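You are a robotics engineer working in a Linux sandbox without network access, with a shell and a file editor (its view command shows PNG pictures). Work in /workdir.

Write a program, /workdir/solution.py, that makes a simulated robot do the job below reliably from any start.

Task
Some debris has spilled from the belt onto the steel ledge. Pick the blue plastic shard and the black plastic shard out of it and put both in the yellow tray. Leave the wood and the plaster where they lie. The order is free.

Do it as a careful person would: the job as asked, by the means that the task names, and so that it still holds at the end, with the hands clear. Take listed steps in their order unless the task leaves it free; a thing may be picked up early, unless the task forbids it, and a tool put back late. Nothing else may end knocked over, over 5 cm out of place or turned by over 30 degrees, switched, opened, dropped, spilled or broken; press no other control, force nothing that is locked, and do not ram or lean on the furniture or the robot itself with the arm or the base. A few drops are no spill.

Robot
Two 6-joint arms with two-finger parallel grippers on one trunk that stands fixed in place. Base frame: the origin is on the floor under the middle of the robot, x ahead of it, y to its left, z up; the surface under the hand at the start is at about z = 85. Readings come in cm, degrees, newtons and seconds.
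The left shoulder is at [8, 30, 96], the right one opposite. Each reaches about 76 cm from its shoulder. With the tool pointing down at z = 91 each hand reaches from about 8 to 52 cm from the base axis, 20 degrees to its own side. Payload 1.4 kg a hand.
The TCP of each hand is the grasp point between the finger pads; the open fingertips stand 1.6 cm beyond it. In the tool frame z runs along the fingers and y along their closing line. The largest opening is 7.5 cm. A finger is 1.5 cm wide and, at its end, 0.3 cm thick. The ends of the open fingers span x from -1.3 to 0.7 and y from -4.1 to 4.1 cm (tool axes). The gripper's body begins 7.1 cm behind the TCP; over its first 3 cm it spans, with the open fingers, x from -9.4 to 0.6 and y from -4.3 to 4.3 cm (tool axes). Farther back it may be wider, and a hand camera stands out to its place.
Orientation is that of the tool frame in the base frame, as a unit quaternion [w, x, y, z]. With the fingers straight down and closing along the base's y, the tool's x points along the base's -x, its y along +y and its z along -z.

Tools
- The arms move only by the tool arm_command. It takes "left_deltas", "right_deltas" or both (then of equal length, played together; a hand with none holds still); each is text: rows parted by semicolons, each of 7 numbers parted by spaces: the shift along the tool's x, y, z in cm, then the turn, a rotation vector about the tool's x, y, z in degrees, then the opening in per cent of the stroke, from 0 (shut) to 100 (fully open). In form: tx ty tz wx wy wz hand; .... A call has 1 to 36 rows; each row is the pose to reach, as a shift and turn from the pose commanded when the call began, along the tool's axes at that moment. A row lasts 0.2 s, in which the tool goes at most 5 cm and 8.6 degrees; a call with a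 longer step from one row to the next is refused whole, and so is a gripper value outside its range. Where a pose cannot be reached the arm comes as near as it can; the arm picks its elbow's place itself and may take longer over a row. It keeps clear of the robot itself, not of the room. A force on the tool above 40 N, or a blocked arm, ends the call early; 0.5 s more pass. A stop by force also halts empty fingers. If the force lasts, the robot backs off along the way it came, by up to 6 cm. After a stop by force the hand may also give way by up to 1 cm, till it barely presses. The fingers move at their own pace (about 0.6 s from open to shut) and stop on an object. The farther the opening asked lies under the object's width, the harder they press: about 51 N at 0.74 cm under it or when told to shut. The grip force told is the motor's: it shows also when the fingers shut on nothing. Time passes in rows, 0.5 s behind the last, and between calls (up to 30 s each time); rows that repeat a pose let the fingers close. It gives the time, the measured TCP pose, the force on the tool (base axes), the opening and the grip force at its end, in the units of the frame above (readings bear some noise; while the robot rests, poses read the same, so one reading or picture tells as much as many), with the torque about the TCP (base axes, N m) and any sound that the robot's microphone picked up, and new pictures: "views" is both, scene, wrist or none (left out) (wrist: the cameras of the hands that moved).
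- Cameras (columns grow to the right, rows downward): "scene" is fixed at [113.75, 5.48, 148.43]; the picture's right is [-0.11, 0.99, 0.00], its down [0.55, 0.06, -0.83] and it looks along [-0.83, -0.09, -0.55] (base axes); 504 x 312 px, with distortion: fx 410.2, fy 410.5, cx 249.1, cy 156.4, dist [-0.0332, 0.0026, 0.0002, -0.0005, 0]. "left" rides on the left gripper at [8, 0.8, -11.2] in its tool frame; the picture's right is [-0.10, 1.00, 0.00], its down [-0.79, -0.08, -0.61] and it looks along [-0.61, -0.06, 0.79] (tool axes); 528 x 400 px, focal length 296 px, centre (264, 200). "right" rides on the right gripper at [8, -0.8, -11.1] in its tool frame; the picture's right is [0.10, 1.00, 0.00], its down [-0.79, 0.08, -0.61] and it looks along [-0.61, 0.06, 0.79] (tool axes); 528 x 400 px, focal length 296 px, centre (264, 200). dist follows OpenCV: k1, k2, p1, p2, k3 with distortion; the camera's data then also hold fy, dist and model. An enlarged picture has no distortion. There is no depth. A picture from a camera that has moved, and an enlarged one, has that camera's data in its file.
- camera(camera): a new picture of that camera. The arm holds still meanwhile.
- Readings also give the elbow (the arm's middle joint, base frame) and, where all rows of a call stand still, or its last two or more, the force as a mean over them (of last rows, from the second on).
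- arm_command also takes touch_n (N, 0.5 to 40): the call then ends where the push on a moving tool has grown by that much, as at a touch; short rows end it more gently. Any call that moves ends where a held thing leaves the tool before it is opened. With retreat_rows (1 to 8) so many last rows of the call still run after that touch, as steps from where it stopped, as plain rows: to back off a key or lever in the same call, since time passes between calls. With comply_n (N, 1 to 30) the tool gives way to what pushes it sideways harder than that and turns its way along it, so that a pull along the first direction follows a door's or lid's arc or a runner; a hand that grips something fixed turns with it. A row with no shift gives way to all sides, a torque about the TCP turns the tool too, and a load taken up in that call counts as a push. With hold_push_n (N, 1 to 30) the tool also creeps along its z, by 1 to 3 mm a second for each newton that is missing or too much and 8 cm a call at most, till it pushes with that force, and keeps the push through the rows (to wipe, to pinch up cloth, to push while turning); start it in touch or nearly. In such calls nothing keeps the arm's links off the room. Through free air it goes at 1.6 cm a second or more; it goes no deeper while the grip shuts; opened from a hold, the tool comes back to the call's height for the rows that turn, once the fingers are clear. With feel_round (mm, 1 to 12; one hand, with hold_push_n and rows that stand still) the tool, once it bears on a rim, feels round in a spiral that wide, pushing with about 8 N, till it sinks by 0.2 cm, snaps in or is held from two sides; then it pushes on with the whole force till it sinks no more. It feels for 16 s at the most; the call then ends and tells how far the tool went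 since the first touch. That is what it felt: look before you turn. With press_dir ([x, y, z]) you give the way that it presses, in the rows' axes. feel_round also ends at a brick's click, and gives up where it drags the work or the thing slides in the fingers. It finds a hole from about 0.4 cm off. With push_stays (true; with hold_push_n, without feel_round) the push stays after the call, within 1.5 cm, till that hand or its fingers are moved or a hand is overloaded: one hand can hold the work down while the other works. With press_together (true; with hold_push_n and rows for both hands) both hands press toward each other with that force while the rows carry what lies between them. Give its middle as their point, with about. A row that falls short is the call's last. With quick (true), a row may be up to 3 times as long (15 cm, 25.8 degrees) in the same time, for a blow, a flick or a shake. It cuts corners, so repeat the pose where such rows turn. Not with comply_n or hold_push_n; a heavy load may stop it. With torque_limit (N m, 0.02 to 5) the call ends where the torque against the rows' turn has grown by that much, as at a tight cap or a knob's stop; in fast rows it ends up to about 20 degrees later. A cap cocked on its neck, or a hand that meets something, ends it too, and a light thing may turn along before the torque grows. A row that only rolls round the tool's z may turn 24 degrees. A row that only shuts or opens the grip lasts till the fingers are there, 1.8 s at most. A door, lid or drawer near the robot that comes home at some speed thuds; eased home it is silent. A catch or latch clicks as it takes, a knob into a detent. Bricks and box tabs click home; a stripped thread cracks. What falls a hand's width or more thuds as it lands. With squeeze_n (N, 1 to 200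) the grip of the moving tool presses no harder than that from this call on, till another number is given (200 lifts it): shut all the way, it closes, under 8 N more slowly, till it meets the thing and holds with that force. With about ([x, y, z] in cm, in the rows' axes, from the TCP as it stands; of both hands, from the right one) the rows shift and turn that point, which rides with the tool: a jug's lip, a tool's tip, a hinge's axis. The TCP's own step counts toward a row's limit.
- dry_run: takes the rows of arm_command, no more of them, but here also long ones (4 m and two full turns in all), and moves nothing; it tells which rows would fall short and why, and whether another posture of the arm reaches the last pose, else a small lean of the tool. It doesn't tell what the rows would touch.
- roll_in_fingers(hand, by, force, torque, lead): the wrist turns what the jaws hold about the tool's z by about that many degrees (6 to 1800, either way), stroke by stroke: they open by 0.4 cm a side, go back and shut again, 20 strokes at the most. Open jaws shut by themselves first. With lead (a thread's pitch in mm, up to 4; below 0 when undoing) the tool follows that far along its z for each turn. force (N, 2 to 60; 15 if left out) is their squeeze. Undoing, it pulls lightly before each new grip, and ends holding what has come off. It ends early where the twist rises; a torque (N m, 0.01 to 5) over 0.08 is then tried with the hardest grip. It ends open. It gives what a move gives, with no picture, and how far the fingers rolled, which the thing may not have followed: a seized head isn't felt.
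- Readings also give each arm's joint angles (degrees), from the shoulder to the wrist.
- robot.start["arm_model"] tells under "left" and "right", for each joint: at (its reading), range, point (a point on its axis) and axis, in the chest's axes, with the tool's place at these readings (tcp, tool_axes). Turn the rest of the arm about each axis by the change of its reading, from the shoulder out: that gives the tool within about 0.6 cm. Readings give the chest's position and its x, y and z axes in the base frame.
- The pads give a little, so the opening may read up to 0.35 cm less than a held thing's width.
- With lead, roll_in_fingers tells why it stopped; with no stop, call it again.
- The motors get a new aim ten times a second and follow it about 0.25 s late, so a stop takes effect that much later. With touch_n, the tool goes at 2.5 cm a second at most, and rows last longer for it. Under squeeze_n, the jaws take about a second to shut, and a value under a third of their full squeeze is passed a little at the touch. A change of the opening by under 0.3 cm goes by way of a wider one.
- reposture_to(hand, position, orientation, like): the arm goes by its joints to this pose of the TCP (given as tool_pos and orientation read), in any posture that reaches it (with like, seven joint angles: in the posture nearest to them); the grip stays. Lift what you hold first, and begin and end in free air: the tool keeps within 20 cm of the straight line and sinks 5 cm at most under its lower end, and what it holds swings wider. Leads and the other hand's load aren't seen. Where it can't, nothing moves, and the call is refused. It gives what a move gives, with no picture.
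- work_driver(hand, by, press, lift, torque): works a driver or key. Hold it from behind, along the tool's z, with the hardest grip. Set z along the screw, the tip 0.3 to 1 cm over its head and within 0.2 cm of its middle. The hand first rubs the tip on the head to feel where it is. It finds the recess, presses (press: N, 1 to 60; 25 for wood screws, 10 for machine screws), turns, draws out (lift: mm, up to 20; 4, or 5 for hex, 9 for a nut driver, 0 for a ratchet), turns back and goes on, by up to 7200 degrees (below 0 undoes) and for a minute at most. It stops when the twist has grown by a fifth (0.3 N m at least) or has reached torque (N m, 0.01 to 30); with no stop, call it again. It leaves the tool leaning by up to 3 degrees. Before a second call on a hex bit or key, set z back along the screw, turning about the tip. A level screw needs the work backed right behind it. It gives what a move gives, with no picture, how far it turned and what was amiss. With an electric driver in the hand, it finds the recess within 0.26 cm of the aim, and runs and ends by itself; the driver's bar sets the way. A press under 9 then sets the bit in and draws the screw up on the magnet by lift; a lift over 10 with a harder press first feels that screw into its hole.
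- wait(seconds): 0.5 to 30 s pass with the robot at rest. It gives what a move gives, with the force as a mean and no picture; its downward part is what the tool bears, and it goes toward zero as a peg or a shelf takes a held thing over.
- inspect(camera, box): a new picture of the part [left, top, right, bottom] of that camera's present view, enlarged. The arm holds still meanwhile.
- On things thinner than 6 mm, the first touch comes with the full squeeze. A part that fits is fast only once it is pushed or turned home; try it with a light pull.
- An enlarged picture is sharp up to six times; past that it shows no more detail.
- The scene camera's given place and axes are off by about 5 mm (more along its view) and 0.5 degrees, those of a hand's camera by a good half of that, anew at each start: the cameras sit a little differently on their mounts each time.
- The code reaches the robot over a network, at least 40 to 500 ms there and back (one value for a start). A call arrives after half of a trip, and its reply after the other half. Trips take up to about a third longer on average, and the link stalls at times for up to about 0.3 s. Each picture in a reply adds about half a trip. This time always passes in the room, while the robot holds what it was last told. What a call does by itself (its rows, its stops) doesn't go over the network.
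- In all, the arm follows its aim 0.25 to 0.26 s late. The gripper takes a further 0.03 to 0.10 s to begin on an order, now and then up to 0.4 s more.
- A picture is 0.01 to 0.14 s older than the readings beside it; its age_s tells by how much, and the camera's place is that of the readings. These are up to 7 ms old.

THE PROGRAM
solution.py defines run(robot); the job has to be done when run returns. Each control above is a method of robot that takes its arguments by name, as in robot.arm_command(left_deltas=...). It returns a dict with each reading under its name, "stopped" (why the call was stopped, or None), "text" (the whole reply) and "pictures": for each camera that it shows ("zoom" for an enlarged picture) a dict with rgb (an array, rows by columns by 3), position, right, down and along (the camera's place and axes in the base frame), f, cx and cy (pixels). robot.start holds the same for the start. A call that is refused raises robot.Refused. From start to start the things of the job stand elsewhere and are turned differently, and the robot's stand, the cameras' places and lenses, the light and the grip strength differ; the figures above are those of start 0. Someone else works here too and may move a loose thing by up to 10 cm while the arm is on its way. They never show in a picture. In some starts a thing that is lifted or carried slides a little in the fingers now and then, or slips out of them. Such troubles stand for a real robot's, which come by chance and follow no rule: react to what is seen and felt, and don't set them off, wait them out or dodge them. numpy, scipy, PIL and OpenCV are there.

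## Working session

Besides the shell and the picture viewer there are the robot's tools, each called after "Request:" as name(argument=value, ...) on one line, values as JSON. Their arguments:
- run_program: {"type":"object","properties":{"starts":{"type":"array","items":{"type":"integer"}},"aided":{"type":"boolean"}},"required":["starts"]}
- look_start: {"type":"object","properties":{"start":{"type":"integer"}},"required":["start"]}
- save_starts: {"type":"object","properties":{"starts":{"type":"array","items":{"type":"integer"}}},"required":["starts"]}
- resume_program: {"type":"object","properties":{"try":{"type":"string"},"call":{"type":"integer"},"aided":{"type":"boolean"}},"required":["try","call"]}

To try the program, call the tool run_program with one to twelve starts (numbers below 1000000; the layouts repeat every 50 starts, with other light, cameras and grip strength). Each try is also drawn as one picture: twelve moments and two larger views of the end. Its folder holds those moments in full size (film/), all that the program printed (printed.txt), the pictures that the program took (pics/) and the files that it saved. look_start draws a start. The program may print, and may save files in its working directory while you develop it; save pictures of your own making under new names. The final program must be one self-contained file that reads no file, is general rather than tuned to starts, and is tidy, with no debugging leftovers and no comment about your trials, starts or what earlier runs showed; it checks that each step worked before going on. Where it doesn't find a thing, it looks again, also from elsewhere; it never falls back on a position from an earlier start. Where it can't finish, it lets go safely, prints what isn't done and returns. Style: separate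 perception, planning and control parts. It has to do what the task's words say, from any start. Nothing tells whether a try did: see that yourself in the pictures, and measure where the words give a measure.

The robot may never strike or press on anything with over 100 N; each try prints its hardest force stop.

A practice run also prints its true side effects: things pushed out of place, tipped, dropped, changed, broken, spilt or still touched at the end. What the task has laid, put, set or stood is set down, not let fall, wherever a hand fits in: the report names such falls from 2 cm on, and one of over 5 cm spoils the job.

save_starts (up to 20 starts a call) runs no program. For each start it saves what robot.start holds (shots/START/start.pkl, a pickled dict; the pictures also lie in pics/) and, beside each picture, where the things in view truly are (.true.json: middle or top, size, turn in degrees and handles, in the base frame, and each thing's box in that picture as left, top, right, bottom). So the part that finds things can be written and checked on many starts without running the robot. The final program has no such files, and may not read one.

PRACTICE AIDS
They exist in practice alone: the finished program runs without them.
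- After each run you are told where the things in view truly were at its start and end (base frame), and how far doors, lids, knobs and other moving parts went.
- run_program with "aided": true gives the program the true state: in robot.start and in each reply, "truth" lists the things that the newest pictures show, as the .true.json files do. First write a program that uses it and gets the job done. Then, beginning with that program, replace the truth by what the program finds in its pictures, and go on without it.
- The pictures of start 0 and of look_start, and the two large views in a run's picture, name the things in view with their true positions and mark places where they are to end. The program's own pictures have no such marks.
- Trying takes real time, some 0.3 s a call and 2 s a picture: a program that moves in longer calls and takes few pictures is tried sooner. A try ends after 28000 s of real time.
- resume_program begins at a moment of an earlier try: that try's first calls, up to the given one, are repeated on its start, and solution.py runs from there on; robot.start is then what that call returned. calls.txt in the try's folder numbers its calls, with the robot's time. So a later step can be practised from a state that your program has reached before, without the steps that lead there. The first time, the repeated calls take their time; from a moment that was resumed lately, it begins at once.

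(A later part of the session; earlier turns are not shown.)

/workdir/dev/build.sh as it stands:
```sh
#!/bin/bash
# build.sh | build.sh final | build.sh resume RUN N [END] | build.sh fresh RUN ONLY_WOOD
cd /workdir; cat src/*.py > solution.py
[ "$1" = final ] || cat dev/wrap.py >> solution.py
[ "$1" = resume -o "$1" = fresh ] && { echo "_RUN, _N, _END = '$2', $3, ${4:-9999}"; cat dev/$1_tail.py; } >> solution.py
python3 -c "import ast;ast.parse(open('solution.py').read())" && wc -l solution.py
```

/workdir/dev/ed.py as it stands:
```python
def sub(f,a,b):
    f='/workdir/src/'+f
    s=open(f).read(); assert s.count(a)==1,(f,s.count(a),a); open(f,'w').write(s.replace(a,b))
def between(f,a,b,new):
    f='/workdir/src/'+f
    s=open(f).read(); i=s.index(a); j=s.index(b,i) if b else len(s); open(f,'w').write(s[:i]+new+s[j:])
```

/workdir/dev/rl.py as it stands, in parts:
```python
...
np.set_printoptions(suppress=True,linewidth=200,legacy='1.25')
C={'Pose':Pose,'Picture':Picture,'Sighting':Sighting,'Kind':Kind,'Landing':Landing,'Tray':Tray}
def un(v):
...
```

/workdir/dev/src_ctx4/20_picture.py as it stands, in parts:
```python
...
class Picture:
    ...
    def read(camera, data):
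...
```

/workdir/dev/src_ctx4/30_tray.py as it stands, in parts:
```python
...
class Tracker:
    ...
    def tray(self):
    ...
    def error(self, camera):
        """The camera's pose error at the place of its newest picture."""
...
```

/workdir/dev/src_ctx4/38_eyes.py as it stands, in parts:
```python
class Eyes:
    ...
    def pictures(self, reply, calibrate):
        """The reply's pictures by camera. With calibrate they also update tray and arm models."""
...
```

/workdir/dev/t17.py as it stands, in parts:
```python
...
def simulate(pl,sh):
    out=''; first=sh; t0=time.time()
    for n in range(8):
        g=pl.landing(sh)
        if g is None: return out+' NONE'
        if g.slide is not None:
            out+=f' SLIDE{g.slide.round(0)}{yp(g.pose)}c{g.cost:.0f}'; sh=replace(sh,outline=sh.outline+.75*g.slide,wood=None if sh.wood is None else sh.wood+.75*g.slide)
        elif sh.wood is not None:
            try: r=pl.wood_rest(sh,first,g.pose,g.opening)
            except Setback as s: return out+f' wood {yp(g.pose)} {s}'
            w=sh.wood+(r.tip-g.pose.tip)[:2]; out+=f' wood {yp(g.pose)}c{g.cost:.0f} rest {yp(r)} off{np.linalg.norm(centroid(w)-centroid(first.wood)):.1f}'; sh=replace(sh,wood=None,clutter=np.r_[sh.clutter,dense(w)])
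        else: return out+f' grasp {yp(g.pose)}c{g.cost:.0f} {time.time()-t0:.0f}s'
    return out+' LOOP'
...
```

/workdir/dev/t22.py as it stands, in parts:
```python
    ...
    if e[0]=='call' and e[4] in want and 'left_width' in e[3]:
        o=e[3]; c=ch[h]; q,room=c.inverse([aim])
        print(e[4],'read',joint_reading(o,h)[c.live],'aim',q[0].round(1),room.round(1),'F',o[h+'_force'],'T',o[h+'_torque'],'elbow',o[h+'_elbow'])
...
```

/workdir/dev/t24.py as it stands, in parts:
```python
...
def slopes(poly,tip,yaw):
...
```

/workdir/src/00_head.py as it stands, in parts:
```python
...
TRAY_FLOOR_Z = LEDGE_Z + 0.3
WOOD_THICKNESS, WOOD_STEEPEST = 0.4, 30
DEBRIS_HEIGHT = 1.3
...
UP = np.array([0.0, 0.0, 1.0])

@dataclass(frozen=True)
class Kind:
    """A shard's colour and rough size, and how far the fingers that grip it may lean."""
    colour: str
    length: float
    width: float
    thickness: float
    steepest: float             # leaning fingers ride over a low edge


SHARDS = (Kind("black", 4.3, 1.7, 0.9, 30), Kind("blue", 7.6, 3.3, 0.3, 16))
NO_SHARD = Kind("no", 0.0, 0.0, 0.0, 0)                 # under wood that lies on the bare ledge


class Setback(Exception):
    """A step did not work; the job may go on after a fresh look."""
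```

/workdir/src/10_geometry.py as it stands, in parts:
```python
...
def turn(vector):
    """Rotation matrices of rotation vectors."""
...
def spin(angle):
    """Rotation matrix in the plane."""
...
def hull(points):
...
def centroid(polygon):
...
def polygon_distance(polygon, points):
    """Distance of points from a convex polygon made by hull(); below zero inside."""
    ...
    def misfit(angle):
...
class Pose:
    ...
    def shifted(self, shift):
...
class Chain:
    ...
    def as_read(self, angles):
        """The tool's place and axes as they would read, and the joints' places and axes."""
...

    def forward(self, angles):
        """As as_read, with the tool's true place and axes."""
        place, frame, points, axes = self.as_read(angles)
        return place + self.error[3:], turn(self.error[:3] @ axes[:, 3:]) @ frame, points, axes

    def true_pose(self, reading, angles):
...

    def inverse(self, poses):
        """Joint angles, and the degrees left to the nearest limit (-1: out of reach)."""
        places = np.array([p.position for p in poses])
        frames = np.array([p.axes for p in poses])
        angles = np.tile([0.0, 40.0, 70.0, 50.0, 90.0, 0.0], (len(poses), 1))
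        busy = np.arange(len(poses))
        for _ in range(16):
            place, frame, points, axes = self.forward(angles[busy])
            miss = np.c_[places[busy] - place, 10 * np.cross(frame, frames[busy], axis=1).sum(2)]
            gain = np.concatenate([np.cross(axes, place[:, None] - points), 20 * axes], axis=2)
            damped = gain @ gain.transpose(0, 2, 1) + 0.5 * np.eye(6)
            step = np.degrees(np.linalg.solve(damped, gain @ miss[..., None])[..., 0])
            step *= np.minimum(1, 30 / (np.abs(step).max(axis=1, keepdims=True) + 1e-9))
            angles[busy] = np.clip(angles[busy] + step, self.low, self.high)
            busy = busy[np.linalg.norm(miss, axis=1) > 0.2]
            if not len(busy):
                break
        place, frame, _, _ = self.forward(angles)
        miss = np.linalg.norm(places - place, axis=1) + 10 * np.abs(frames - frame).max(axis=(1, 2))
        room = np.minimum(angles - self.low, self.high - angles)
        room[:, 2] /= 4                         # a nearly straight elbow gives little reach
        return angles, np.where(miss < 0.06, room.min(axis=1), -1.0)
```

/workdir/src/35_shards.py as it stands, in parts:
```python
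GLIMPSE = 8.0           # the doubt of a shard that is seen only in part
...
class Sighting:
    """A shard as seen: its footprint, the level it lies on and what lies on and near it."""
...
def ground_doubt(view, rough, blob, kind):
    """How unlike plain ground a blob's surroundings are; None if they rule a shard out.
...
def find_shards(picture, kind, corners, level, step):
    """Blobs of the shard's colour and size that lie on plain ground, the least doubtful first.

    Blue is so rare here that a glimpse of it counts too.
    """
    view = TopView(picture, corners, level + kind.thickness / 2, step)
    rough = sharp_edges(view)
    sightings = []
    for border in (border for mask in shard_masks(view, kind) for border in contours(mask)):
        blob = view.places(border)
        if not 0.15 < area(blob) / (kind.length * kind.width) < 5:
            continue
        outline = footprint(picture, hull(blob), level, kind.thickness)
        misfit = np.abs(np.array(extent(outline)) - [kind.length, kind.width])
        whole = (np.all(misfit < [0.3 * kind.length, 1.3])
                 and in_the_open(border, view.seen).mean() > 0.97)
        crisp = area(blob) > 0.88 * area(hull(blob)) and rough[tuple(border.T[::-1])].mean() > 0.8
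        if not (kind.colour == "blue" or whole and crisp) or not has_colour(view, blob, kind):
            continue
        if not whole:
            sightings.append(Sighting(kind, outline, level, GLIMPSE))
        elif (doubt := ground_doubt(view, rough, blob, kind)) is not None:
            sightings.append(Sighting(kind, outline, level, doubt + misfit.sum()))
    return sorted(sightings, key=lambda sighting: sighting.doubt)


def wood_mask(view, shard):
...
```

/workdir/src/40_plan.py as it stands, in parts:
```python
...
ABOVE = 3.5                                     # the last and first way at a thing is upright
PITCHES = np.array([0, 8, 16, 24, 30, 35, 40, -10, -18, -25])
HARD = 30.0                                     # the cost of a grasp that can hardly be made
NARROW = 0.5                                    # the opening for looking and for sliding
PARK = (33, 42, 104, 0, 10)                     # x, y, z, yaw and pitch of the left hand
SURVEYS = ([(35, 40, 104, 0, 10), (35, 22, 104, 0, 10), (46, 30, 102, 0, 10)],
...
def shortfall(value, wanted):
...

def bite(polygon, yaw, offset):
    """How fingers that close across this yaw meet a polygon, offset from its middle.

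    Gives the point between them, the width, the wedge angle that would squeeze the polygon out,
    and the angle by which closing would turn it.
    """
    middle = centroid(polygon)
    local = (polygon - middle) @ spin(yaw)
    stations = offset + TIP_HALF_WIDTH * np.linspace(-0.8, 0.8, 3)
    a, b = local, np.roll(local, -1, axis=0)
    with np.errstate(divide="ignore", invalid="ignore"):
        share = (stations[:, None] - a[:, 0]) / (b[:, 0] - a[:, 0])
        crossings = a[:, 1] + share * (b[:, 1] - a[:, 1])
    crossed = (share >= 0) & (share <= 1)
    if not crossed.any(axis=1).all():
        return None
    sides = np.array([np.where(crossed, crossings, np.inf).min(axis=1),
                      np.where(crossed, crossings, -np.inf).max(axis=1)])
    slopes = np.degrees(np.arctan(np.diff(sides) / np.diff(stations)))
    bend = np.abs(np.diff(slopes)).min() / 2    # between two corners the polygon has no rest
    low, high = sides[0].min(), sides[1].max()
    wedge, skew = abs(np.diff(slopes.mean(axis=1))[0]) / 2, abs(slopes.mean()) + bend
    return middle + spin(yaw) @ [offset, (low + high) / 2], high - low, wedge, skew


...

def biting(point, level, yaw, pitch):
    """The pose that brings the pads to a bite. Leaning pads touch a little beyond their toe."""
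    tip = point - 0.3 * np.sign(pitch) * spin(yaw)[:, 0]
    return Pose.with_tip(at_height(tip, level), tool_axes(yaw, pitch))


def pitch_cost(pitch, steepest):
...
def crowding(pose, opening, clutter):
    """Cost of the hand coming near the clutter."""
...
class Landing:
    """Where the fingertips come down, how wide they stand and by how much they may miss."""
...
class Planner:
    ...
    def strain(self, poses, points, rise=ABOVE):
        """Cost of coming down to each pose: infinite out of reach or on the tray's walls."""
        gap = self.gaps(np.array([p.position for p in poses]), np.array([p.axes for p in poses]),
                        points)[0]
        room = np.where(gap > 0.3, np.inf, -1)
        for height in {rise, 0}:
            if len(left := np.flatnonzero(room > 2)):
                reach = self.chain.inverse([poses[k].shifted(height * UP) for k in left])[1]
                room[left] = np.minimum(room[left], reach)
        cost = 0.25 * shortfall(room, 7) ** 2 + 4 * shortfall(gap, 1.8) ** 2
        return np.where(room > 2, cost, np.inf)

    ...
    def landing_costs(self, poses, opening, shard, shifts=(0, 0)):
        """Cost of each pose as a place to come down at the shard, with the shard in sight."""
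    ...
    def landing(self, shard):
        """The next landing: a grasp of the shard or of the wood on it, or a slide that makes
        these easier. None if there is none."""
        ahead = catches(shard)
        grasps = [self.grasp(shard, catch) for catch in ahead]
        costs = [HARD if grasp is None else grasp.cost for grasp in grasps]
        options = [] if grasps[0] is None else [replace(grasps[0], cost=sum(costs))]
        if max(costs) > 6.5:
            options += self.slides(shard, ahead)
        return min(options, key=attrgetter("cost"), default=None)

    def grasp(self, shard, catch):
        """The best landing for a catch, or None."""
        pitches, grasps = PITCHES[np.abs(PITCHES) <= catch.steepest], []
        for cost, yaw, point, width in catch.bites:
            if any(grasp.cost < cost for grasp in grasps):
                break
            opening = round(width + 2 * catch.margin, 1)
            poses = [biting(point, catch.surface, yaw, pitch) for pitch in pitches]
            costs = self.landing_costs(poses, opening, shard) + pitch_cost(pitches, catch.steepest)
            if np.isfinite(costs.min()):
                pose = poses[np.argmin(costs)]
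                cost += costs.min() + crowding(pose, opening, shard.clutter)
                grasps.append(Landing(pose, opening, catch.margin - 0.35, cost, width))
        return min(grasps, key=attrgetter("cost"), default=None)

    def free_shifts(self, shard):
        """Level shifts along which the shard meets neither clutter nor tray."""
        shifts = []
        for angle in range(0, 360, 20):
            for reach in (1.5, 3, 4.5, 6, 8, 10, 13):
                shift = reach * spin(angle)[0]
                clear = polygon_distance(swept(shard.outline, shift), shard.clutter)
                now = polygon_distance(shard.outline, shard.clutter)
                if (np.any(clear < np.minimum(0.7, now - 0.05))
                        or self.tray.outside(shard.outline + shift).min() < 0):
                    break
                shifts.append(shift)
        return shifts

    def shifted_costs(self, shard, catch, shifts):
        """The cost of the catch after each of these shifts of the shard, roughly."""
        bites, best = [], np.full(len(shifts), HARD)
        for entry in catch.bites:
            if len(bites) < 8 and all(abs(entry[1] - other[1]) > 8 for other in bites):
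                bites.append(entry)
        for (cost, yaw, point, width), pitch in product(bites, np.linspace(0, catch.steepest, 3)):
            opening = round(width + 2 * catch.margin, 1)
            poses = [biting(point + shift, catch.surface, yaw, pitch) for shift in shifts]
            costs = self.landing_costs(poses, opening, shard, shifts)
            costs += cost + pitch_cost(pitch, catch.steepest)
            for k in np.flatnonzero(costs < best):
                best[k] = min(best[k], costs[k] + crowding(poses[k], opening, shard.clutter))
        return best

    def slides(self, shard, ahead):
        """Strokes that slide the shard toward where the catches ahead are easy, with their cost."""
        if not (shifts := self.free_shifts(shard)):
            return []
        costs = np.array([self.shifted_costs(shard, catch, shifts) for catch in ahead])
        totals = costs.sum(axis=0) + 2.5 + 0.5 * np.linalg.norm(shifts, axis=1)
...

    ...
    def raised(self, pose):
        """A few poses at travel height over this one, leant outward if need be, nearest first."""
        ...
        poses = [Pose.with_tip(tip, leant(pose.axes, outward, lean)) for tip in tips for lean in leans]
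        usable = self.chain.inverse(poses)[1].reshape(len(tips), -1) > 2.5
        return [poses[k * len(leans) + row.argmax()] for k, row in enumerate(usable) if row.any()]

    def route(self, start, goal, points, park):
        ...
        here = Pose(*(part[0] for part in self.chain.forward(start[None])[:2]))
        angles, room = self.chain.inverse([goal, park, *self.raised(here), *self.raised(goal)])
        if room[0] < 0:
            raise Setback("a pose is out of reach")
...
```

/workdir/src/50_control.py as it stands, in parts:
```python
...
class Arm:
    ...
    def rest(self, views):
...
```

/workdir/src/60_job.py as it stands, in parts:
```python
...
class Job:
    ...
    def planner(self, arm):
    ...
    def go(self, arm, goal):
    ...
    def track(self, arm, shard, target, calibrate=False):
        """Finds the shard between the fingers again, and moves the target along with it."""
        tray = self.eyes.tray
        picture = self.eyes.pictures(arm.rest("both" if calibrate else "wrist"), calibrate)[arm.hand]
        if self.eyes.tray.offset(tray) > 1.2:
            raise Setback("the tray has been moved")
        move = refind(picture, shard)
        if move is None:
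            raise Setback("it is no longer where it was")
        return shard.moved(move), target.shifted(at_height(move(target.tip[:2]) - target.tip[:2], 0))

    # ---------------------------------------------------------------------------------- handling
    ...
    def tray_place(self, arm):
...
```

```bash
cd /workdir && cp -r src dev/src_ctx5 && python3 - <<'E'
exec(open('dev/ed.py').read())
between('00_head.py','@dataclass(frozen=True)\nclass Kind','class Setback','''@dataclass(frozen=True)
class Kind:
    """A shard's colour and rough size, and the limits of a safe grip on it."""
    colour: str
    length: float = 0.0
    width: float = 0.0
    thickness: float = 0.0
    wedge: float = 0.0          # half the angle between the gripped sides
    leans: tuple = (0, 0)       # of the fingers, with their toe at the wider and the narrower end


SHARDS = (Kind("black", 4.3, 1.7, 0.9, 22, (30, 30)), Kind("blue", 7.6, 3.3, 0.3, 7, (16, 0)))
NO_SHARD = Kind("no")                                   # under wood that lies on the bare ledge


''')
sub('00_head.py','WOOD_THICKNESS, WOOD_STEEPEST = 0.4, 30','WOOD_THICKNESS, WOOD_LEANS = 0.4, (30, 18)')
# ---- kinematics
sub('10_geometry.py','''    def forward(self, angles):
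        """As as_read, with the tool's true place and axes."""
        place, frame, points, axes = self.as_read(angles)
        return place + self.error[3:], turn(self.error[:3] @ axes[:, 3:]) @ frame, points, axes
''','''    def forward(self, angles):
        """As as_read, with the tool's true place and axes."""
        place, frame, points, axes = self.as_read(angles)
        return place + self.error[3:], turn(self.error[:3] @ axes[:, 3:]) @ frame, points, axes
''')
sub('10_geometry.py','''    def inverse(self, poses):
        """Joint angles, and the degrees left to the nearest limit (-1: out of reach)."""
''','''    def room(self, poses):
        """Degrees left to the nearest limit, both as the joints will read and as they truly stand."""
        room = self.inverse(poses, self.forward)[1]
        if len(left := np.flatnonzero(room > 0)):
            room[left] = np.minimum(room[left], self.inverse([poses[k] for k in left], self.as_read)[1])
        return room

    def inverse(self, poses, model):
        """Joint angles by this model, and the degrees left to the nearest limit (-1: no reach)."""
''')
sub('10_geometry.py','place, frame, points, axes = self.forward(angles[busy])','place, frame, points, axes = model(angles[busy])')
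sub('10_geometry.py','place, frame, _, _ = self.forward(angles)\n','place, frame, _, _ = model(angles)\n')
sub('40_plan.py','reach = self.chain.inverse([poses[k].shifted(height * UP) for k in left])[1]','reach = self.chain.room([poses[k].shifted(height * UP) for k in left])')
sub('40_plan.py','usable = self.chain.inverse(poses)[1].reshape(len(tips), -1) > 2.5','usable = self.chain.room(poses).reshape(len(tips), -1) > 2.5')
sub('40_plan.py','''        angles, room = self.chain.inverse([goal, park, *self.raised(here), *self.raised(goal)])
''','''        stops = [goal, park, *self.raised(here), *self.raised(goal)]
        angles, room = self.chain.inverse(stops, self.chain.forward)
''')
sub('40_plan.py','PARK = (33, 42, 104, 0, 10) ','PARK = (33, 42, 103, 0, 16) ')
sub('40_plan.py','PITCHES = np.array([0, 8, 16, 24, 30, 35, 40, -10, -18, -25])','PITCHES = np.array([0, 4, 8, 16, 24, 30, 35, 40, -4, -10, -16, -25])')
# ---- bites
between('40_plan.py','def bite(polygon','    middle = centroid(polygon)','''@dataclass(frozen=True)
class Bite:
    """How fingers that close across a yaw meet a thing."""
    yaw: float
    point: np.ndarray           # between the pads
    width: float
    wedge: float                # squeezes the thing out; above zero where it widens along the yaw
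    skew: float                 # closing turns the thing by this much
    cost: float = 0.0


def bite_at(polygon, yaw, offset):
    """The bite at this offset from a polygon's middle, or None beyond its end."""
''')
between('40_plan.py','    wedge, skew = abs(np.diff','def biting','''    point = middle + spin(yaw) @ [offset, (low + high) / 2]
    wedge = (slopes[1] - slopes[0]).mean() / 2
    return Bite(yaw, point, high - low, wedge, abs(slopes.mean()) + bend)


def shard_bites(shard):
    """Bites across the shard near its middle that hold even if the fingers land a little off."""
    kind, bites = shard.kind, []
    offsets = kind.length * np.linspace(-0.42, 0.42, 13)
    for yaw in range(-150, 151, 6):
        row = [bite_at(shard.outline, yaw, offset) for offset in offsets]
        safe = [bite is not None and abs(bite.wedge) < kind.wedge for bite in row]
        for k, bite in enumerate(row[1:-1], 1):
            if all(safe[k - 1:k + 2]) and bite.width < kind.width + 1.3 and bite.skew < 40:
                cost = 0.03 * bite.wedge ** 2 + 0.012 * bite.skew ** 2 + offsets[k] ** 2
                bites.append(replace(bite, cost=cost + 0.01 * abs(yaw)))
    return sorted(bites, key=attrgetter("cost"))


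def wood_bites(shard):
    """Bites across the wood in which a finger stands on the shard, so that this stays below."""
    wood, bites = hull(shard.wood), []
    for yaw in range(-150, 151, 5):
        here = []
        for offset in np.linspace(-0.4, 0.4, 9):
            if (bite := bite_at(wood, yaw, offset)) is None:
                continue
            fingers = bite.point + np.outer([1, -1], spin(yaw)[:, 1]) * (bite.width / 2 + 0.7)
            footing = -polygon_distance(shard.outline, fingers).min()
            if shard.kind is NO_SHARD:
                footing = np.inf
            if footing > 0 and abs(bite.wedge) + bite.skew < 18:
                cost = 0.02 * bite.wedge ** 2 + 0.06 * bite.skew ** 2 + 15 * offset ** 2
                cost += 30 * shortfall(footing, 0.4) + 0.01 * abs(yaw)
                here.append(replace(bite, cost=cost))
        bites += sorted(here, key=attrgetter("cost"))[:2]
    return sorted(bites, key=attrgetter("cost"))


@dataclass(frozen=True)
class Catch:
    """The ways to grip one thing."""
    bites: list                 # best first
    surface: float              # the level on which the fingertips stand
    margin: float               # between the thing and each open finger
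    leans: tuple                # as in Kind

    def opening(self, bite):
        return round(bite.width + 2 * self.margin, 1)

    def pitches(self, bite, pitches):
        """Those of the pitches that suit a bite, and their costs.

        A thin thing shoots out of leaning pads that meet its wider end with their raised corner.
        """
        steepest, contrary = self.leans
        spare = contrary - pitches * np.sign(bite.wedge)
        fit = (np.abs(pitches) <= steepest) & (spare >= 0)
        return pitches[fit], (pitch_cost(pitches, steepest) + 0.3 * shortfall(spare, 4))[fit]


def wood_catch(shard):
    return Catch(wood_bites(shard), shard.top, 0.65, WOOD_LEANS)


def catches(shard):
    """What is to be gripped, in its order: any wood on the shard, then the shard itself."""
    own = Catch(shard_bites(shard), shard.level, 0.9, shard.kind.leans)
    return [own] if shard.wood is None else [wood_catch(shard), own]


''')
between('40_plan.py','        if max(costs) > 6.5:','    def free_shifts','''        if max(costs) > 6.5:
            options += self.slides(shard, ahead)
        if not options:                         # the belt's edge and grain look like clutter
            beyond = shard.clutter[:, 0] > shard.outline[:, 0].min() - 1
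            options = self.slides(replace(shard, clutter=shard.clutter[~beyond]), ahead)
        return min(options, key=attrgetter("cost"), default=None)

    def grasp(self, shard, catch):
        """The best landing for a catch, or None."""
        grasps = []
        for bite in catch.bites:
            if any(grasp.cost < bite.cost for grasp in grasps):
                break
            opening, (pitches, costs) = catch.opening(bite), catch.pitches(bite, PITCHES)
            poses = [biting(bite.point, catch.surface, bite.yaw, pitch) for pitch in pitches]
            costs = costs + self.landing_costs(poses, opening, shard)
            if np.isfinite(costs.min()):
                pose = poses[np.argmin(costs)]
                cost = bite.cost + costs.min() + crowding(pose, opening, shard.clutter)
                grasps.append(Landing(pose, opening, catch.margin - 0.35, cost, bite.width))
        return min(grasps, key=attrgetter("cost"), default=None)

''')
between('40_plan.py','        for entry in catch.bites:','    def slides','''        for bite in catch.bites:
            if len(bites) < 8 and all(abs(bite.yaw - other.yaw) > 8 for other in bites):
                bites.append(bite)
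        for bite in bites:
            opening = catch.opening(bite)
            for pitch, cost in zip(*catch.pitches(bite, np.array([0, 8, 16, 30]))):
                poses = [biting(bite.point + shift, catch.surface, bite.yaw, pitch) for shift in shifts]
                costs = bite.cost + cost + self.landing_costs(poses, opening, shard, shifts)
                for k in np.flatnonzero(costs < best):
                    best[k] = min(best[k], costs[k] + crowding(poses[k], opening, shard.clutter))
        return best

''')
sub('35_shards.py','''        if not whole:
            sightings.append(Sighting(kind, outline, level, GLIMPSE))
        elif (doubt := ground_doubt(view, rough, blob, kind)) is not None:
            sightings.append(Sighting(kind, outline, level, doubt + misfit.sum()))
''','''        if not whole:
            sightings.append(Sighting(kind, outline, level, GLIMPSE))
        elif (doubt := ground_doubt(view, rough, blob, kind)) is not None:
            sightings.append(Sighting(kind, outline, level, doubt + misfit.sum()))
        elif kind.colour == "blue":
            sightings.append(Sighting(kind, outline, level, GLIMPSE - 1))
''')
sub('35_shards.py','Blue is so rare here that a glimpse of it counts too.','Blue is so rare here that it counts on any ground, and even a glimpse of it does.')
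E
sed -i 's/wood_rest(sh,first,g.pose/wood_rest(sh,first.wood,g.pose/' dev/t17.py; sed -i 's/c.inverse(\[aim\])/c.inverse([aim],c.as_read)/' dev/t22.py
sed -i "s/C={'Pose':Pose,/C={'Bite':Bite,'Pose':Pose,/" dev/rl.py
sed -i 's/; WOOD=np.array.*$/; WOOD=np.array([[1.0,-.1],[1.9,-.6],[2.7,-.45],[3.6,.3],[2.6,.95],[1.9,.85]])/' dev/t8.py
(python3 dev/t17.py 018_start5 > /tmp/a.txt 2>&1 & python3 dev/t17.py 018_start6 018_start1 > /tmp/b.txt 2>&1 & python3 dev/t17.py 014 013_start10 > /tmp/c.txt 2>&1 & wait); cat /tmp/a.txt /tmp/b.txt /tmp/c.txt; nproc
```

```text
start51 black  grasp y-48p-0r0c1 0s
start51 blue  wood y20p-0r0c3 rest y20p-0r0 off2.6 grasp y-0p4r0c1 4s
start52 black  grasp y-24p4r0c0 0s
start52 blue  SLIDE[-4.  1.]y60p4r0c7 wood y20p4r0c3 rest y20p12r-3 off0.1 grasp y-0p-0r0c2 18s
start53 black  grasp y-54p-0r0c1 1s
start53 blue  wood y-65p-0r0c4 rest y-65p-0r0 off2.6 grasp y96p-4r0c2 5s
start54 black  grasp y54p16r0c3 3s
start54 blue  wood y110p-0r0c6 rest y110p-0r0 off2.8 grasp y96p-10r0c5 7s
start59 black  grasp y-84p-0r0c1 0s
start59 blue  SLIDE[-5.  2.]y90p-10r0c8 wood y60p-0r0c3 rest y60p3r-8 off0.1 grasp y42p-0r0c2 24s
tart106 black  grasp y-24p8r0c4 9s
tart106 blue  wood y-0p-0r0c2 rest y-0p-0r0 off2.6 grasp y-18p4r0c1 4s
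tart107 black  grasp y-90p-0r0c1 0s
tart107 blue  SLIDE[-4. -0.]y-0p8r0c7 wood y45p4r0c3 rest y45p10r-5 off0.1 grasp y24p-0r0c2 24s
tart113 black  grasp y-6p16r0c2 3s
tart113 blue  wood y-40p16r0c5 rest y-40p21r6 off2.8 grasp y120p4r0c2 8s
start61 black  grasp y-36p-0r0c0 1s
start61 blue  wood y70p-0r0c3 rest y70p-0r0 off2.6 grasp y54p-4r0c2 4s
start62 black  grasp y42p24r0c4 7s
start62 blue  SLIDE[2. 3.]y105p-16r0c12 wood y30p8r0c8 rest y30p14r-5 off1.3 grasp y6p16r0c6 18s
start64 black  grasp y-66p-0r0c1 0s
start64 blue  wood y-25p8r0c4 rest y-25p8r0 off2.1 grasp y-42p8r0c2 6s
start69 black  grasp y60p4r0c1 0s
start69 blue  wood y110p-10r0c6 rest y110p-10r0 off2.6 grasp y96p-0r0c3 4s
start10 black  grasp y-108p-4r0c3 5s
start10 blue  SLIDE[-5.  2.]y-0p24r0c10 wood y-50p16r0c5 rest y-50p22r6 off0.1 grasp y114p-0r0c3 32s
_start0 black  grasp y30p24r0c4 7s
_start0 blue  SLIDE[1. 6.]y45p-0r0c11 wood y-30p8r0c7 rest y-29p23r5 off1.9 grasp y114p4r0c5 25s
start12 black  grasp y36p24r0c4 5s
start12 blue  SLIDE[2. 3.]y105p-16r0c12 wood y30p8r0c8 rest y30p14r-5 off1.4 grasp y6p16r0c6 16s
start15 black  grasp y-0p24r0c3 4s
start15 blue  SLIDE[-6.  2.]y105p-25r0c11 SLIDE[-3.  3.]y90p-10r0c7 wood y45p4r0c3 rest y45p10r-5 off0.8 grasp y30p-0r0c2 19s
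start16 black  SLIDE[-4. -2.]y-0p24r0c6 grasp y-42p8r0c4 17s
start16 blue  SLIDE[-6. -0.]y-0p35r0c13 SLIDE[-6. -0.]y-0p24r0c10 wood y100p-4r0c6 rest y100p-6r-16 off1.1 grasp y90p-4r0c4 29s
start18 black  SLIDE[-4. -3.]y30p40r0c12 SLIDE[-4. -3.]y15p35r0c9 SLIDE[-5. -0.]y-0p30r0c7 grasp y-30p16r0c6 32s
start18 blue  wood y100p-16r0c12 rest y100p-16r0 off2.6 grasp y78p-0r0c6 4s
_start5 black  grasp y-24p-0r0c0 0s
_start5 blue  SLIDE[-2. -1.]y-0p24r0c21 wood y30p16r0c16 rest y30p16r0 off3.6 grasp y12p16r0c8 20s
2
```

```bash
cd /workdir && python3 - <<'E'
exec(open('dev/ed.py').read())
sub('60_job.py','''                tray = self.eyes.tray
                self.go(arm, self.planner(arm).raised(place)[0])
                self.eyes.pictures(arm.rest("both"), calibrate=True)
                if self.eyes.tray.offset(tray) < 1.2:
                    break
                place = self.tray_place(arm)
''','''                tray = self.eyes.tray
                for over in self.planner(arm).raised(place)[:1]:
                    self.go(arm, over)
                self.eyes.pictures(arm.rest("both"), calibrate=True)
                in_reach = arm.chain.room([place, place.shifted(ABOVE * UP)]).min() > 0
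                if in_reach and self.eyes.tray.offset(tray) < 1.2:
                    break
                place = self.tray_place(arm)
''')
E
dev/build.sh
```

```text
1861 solution.py
```

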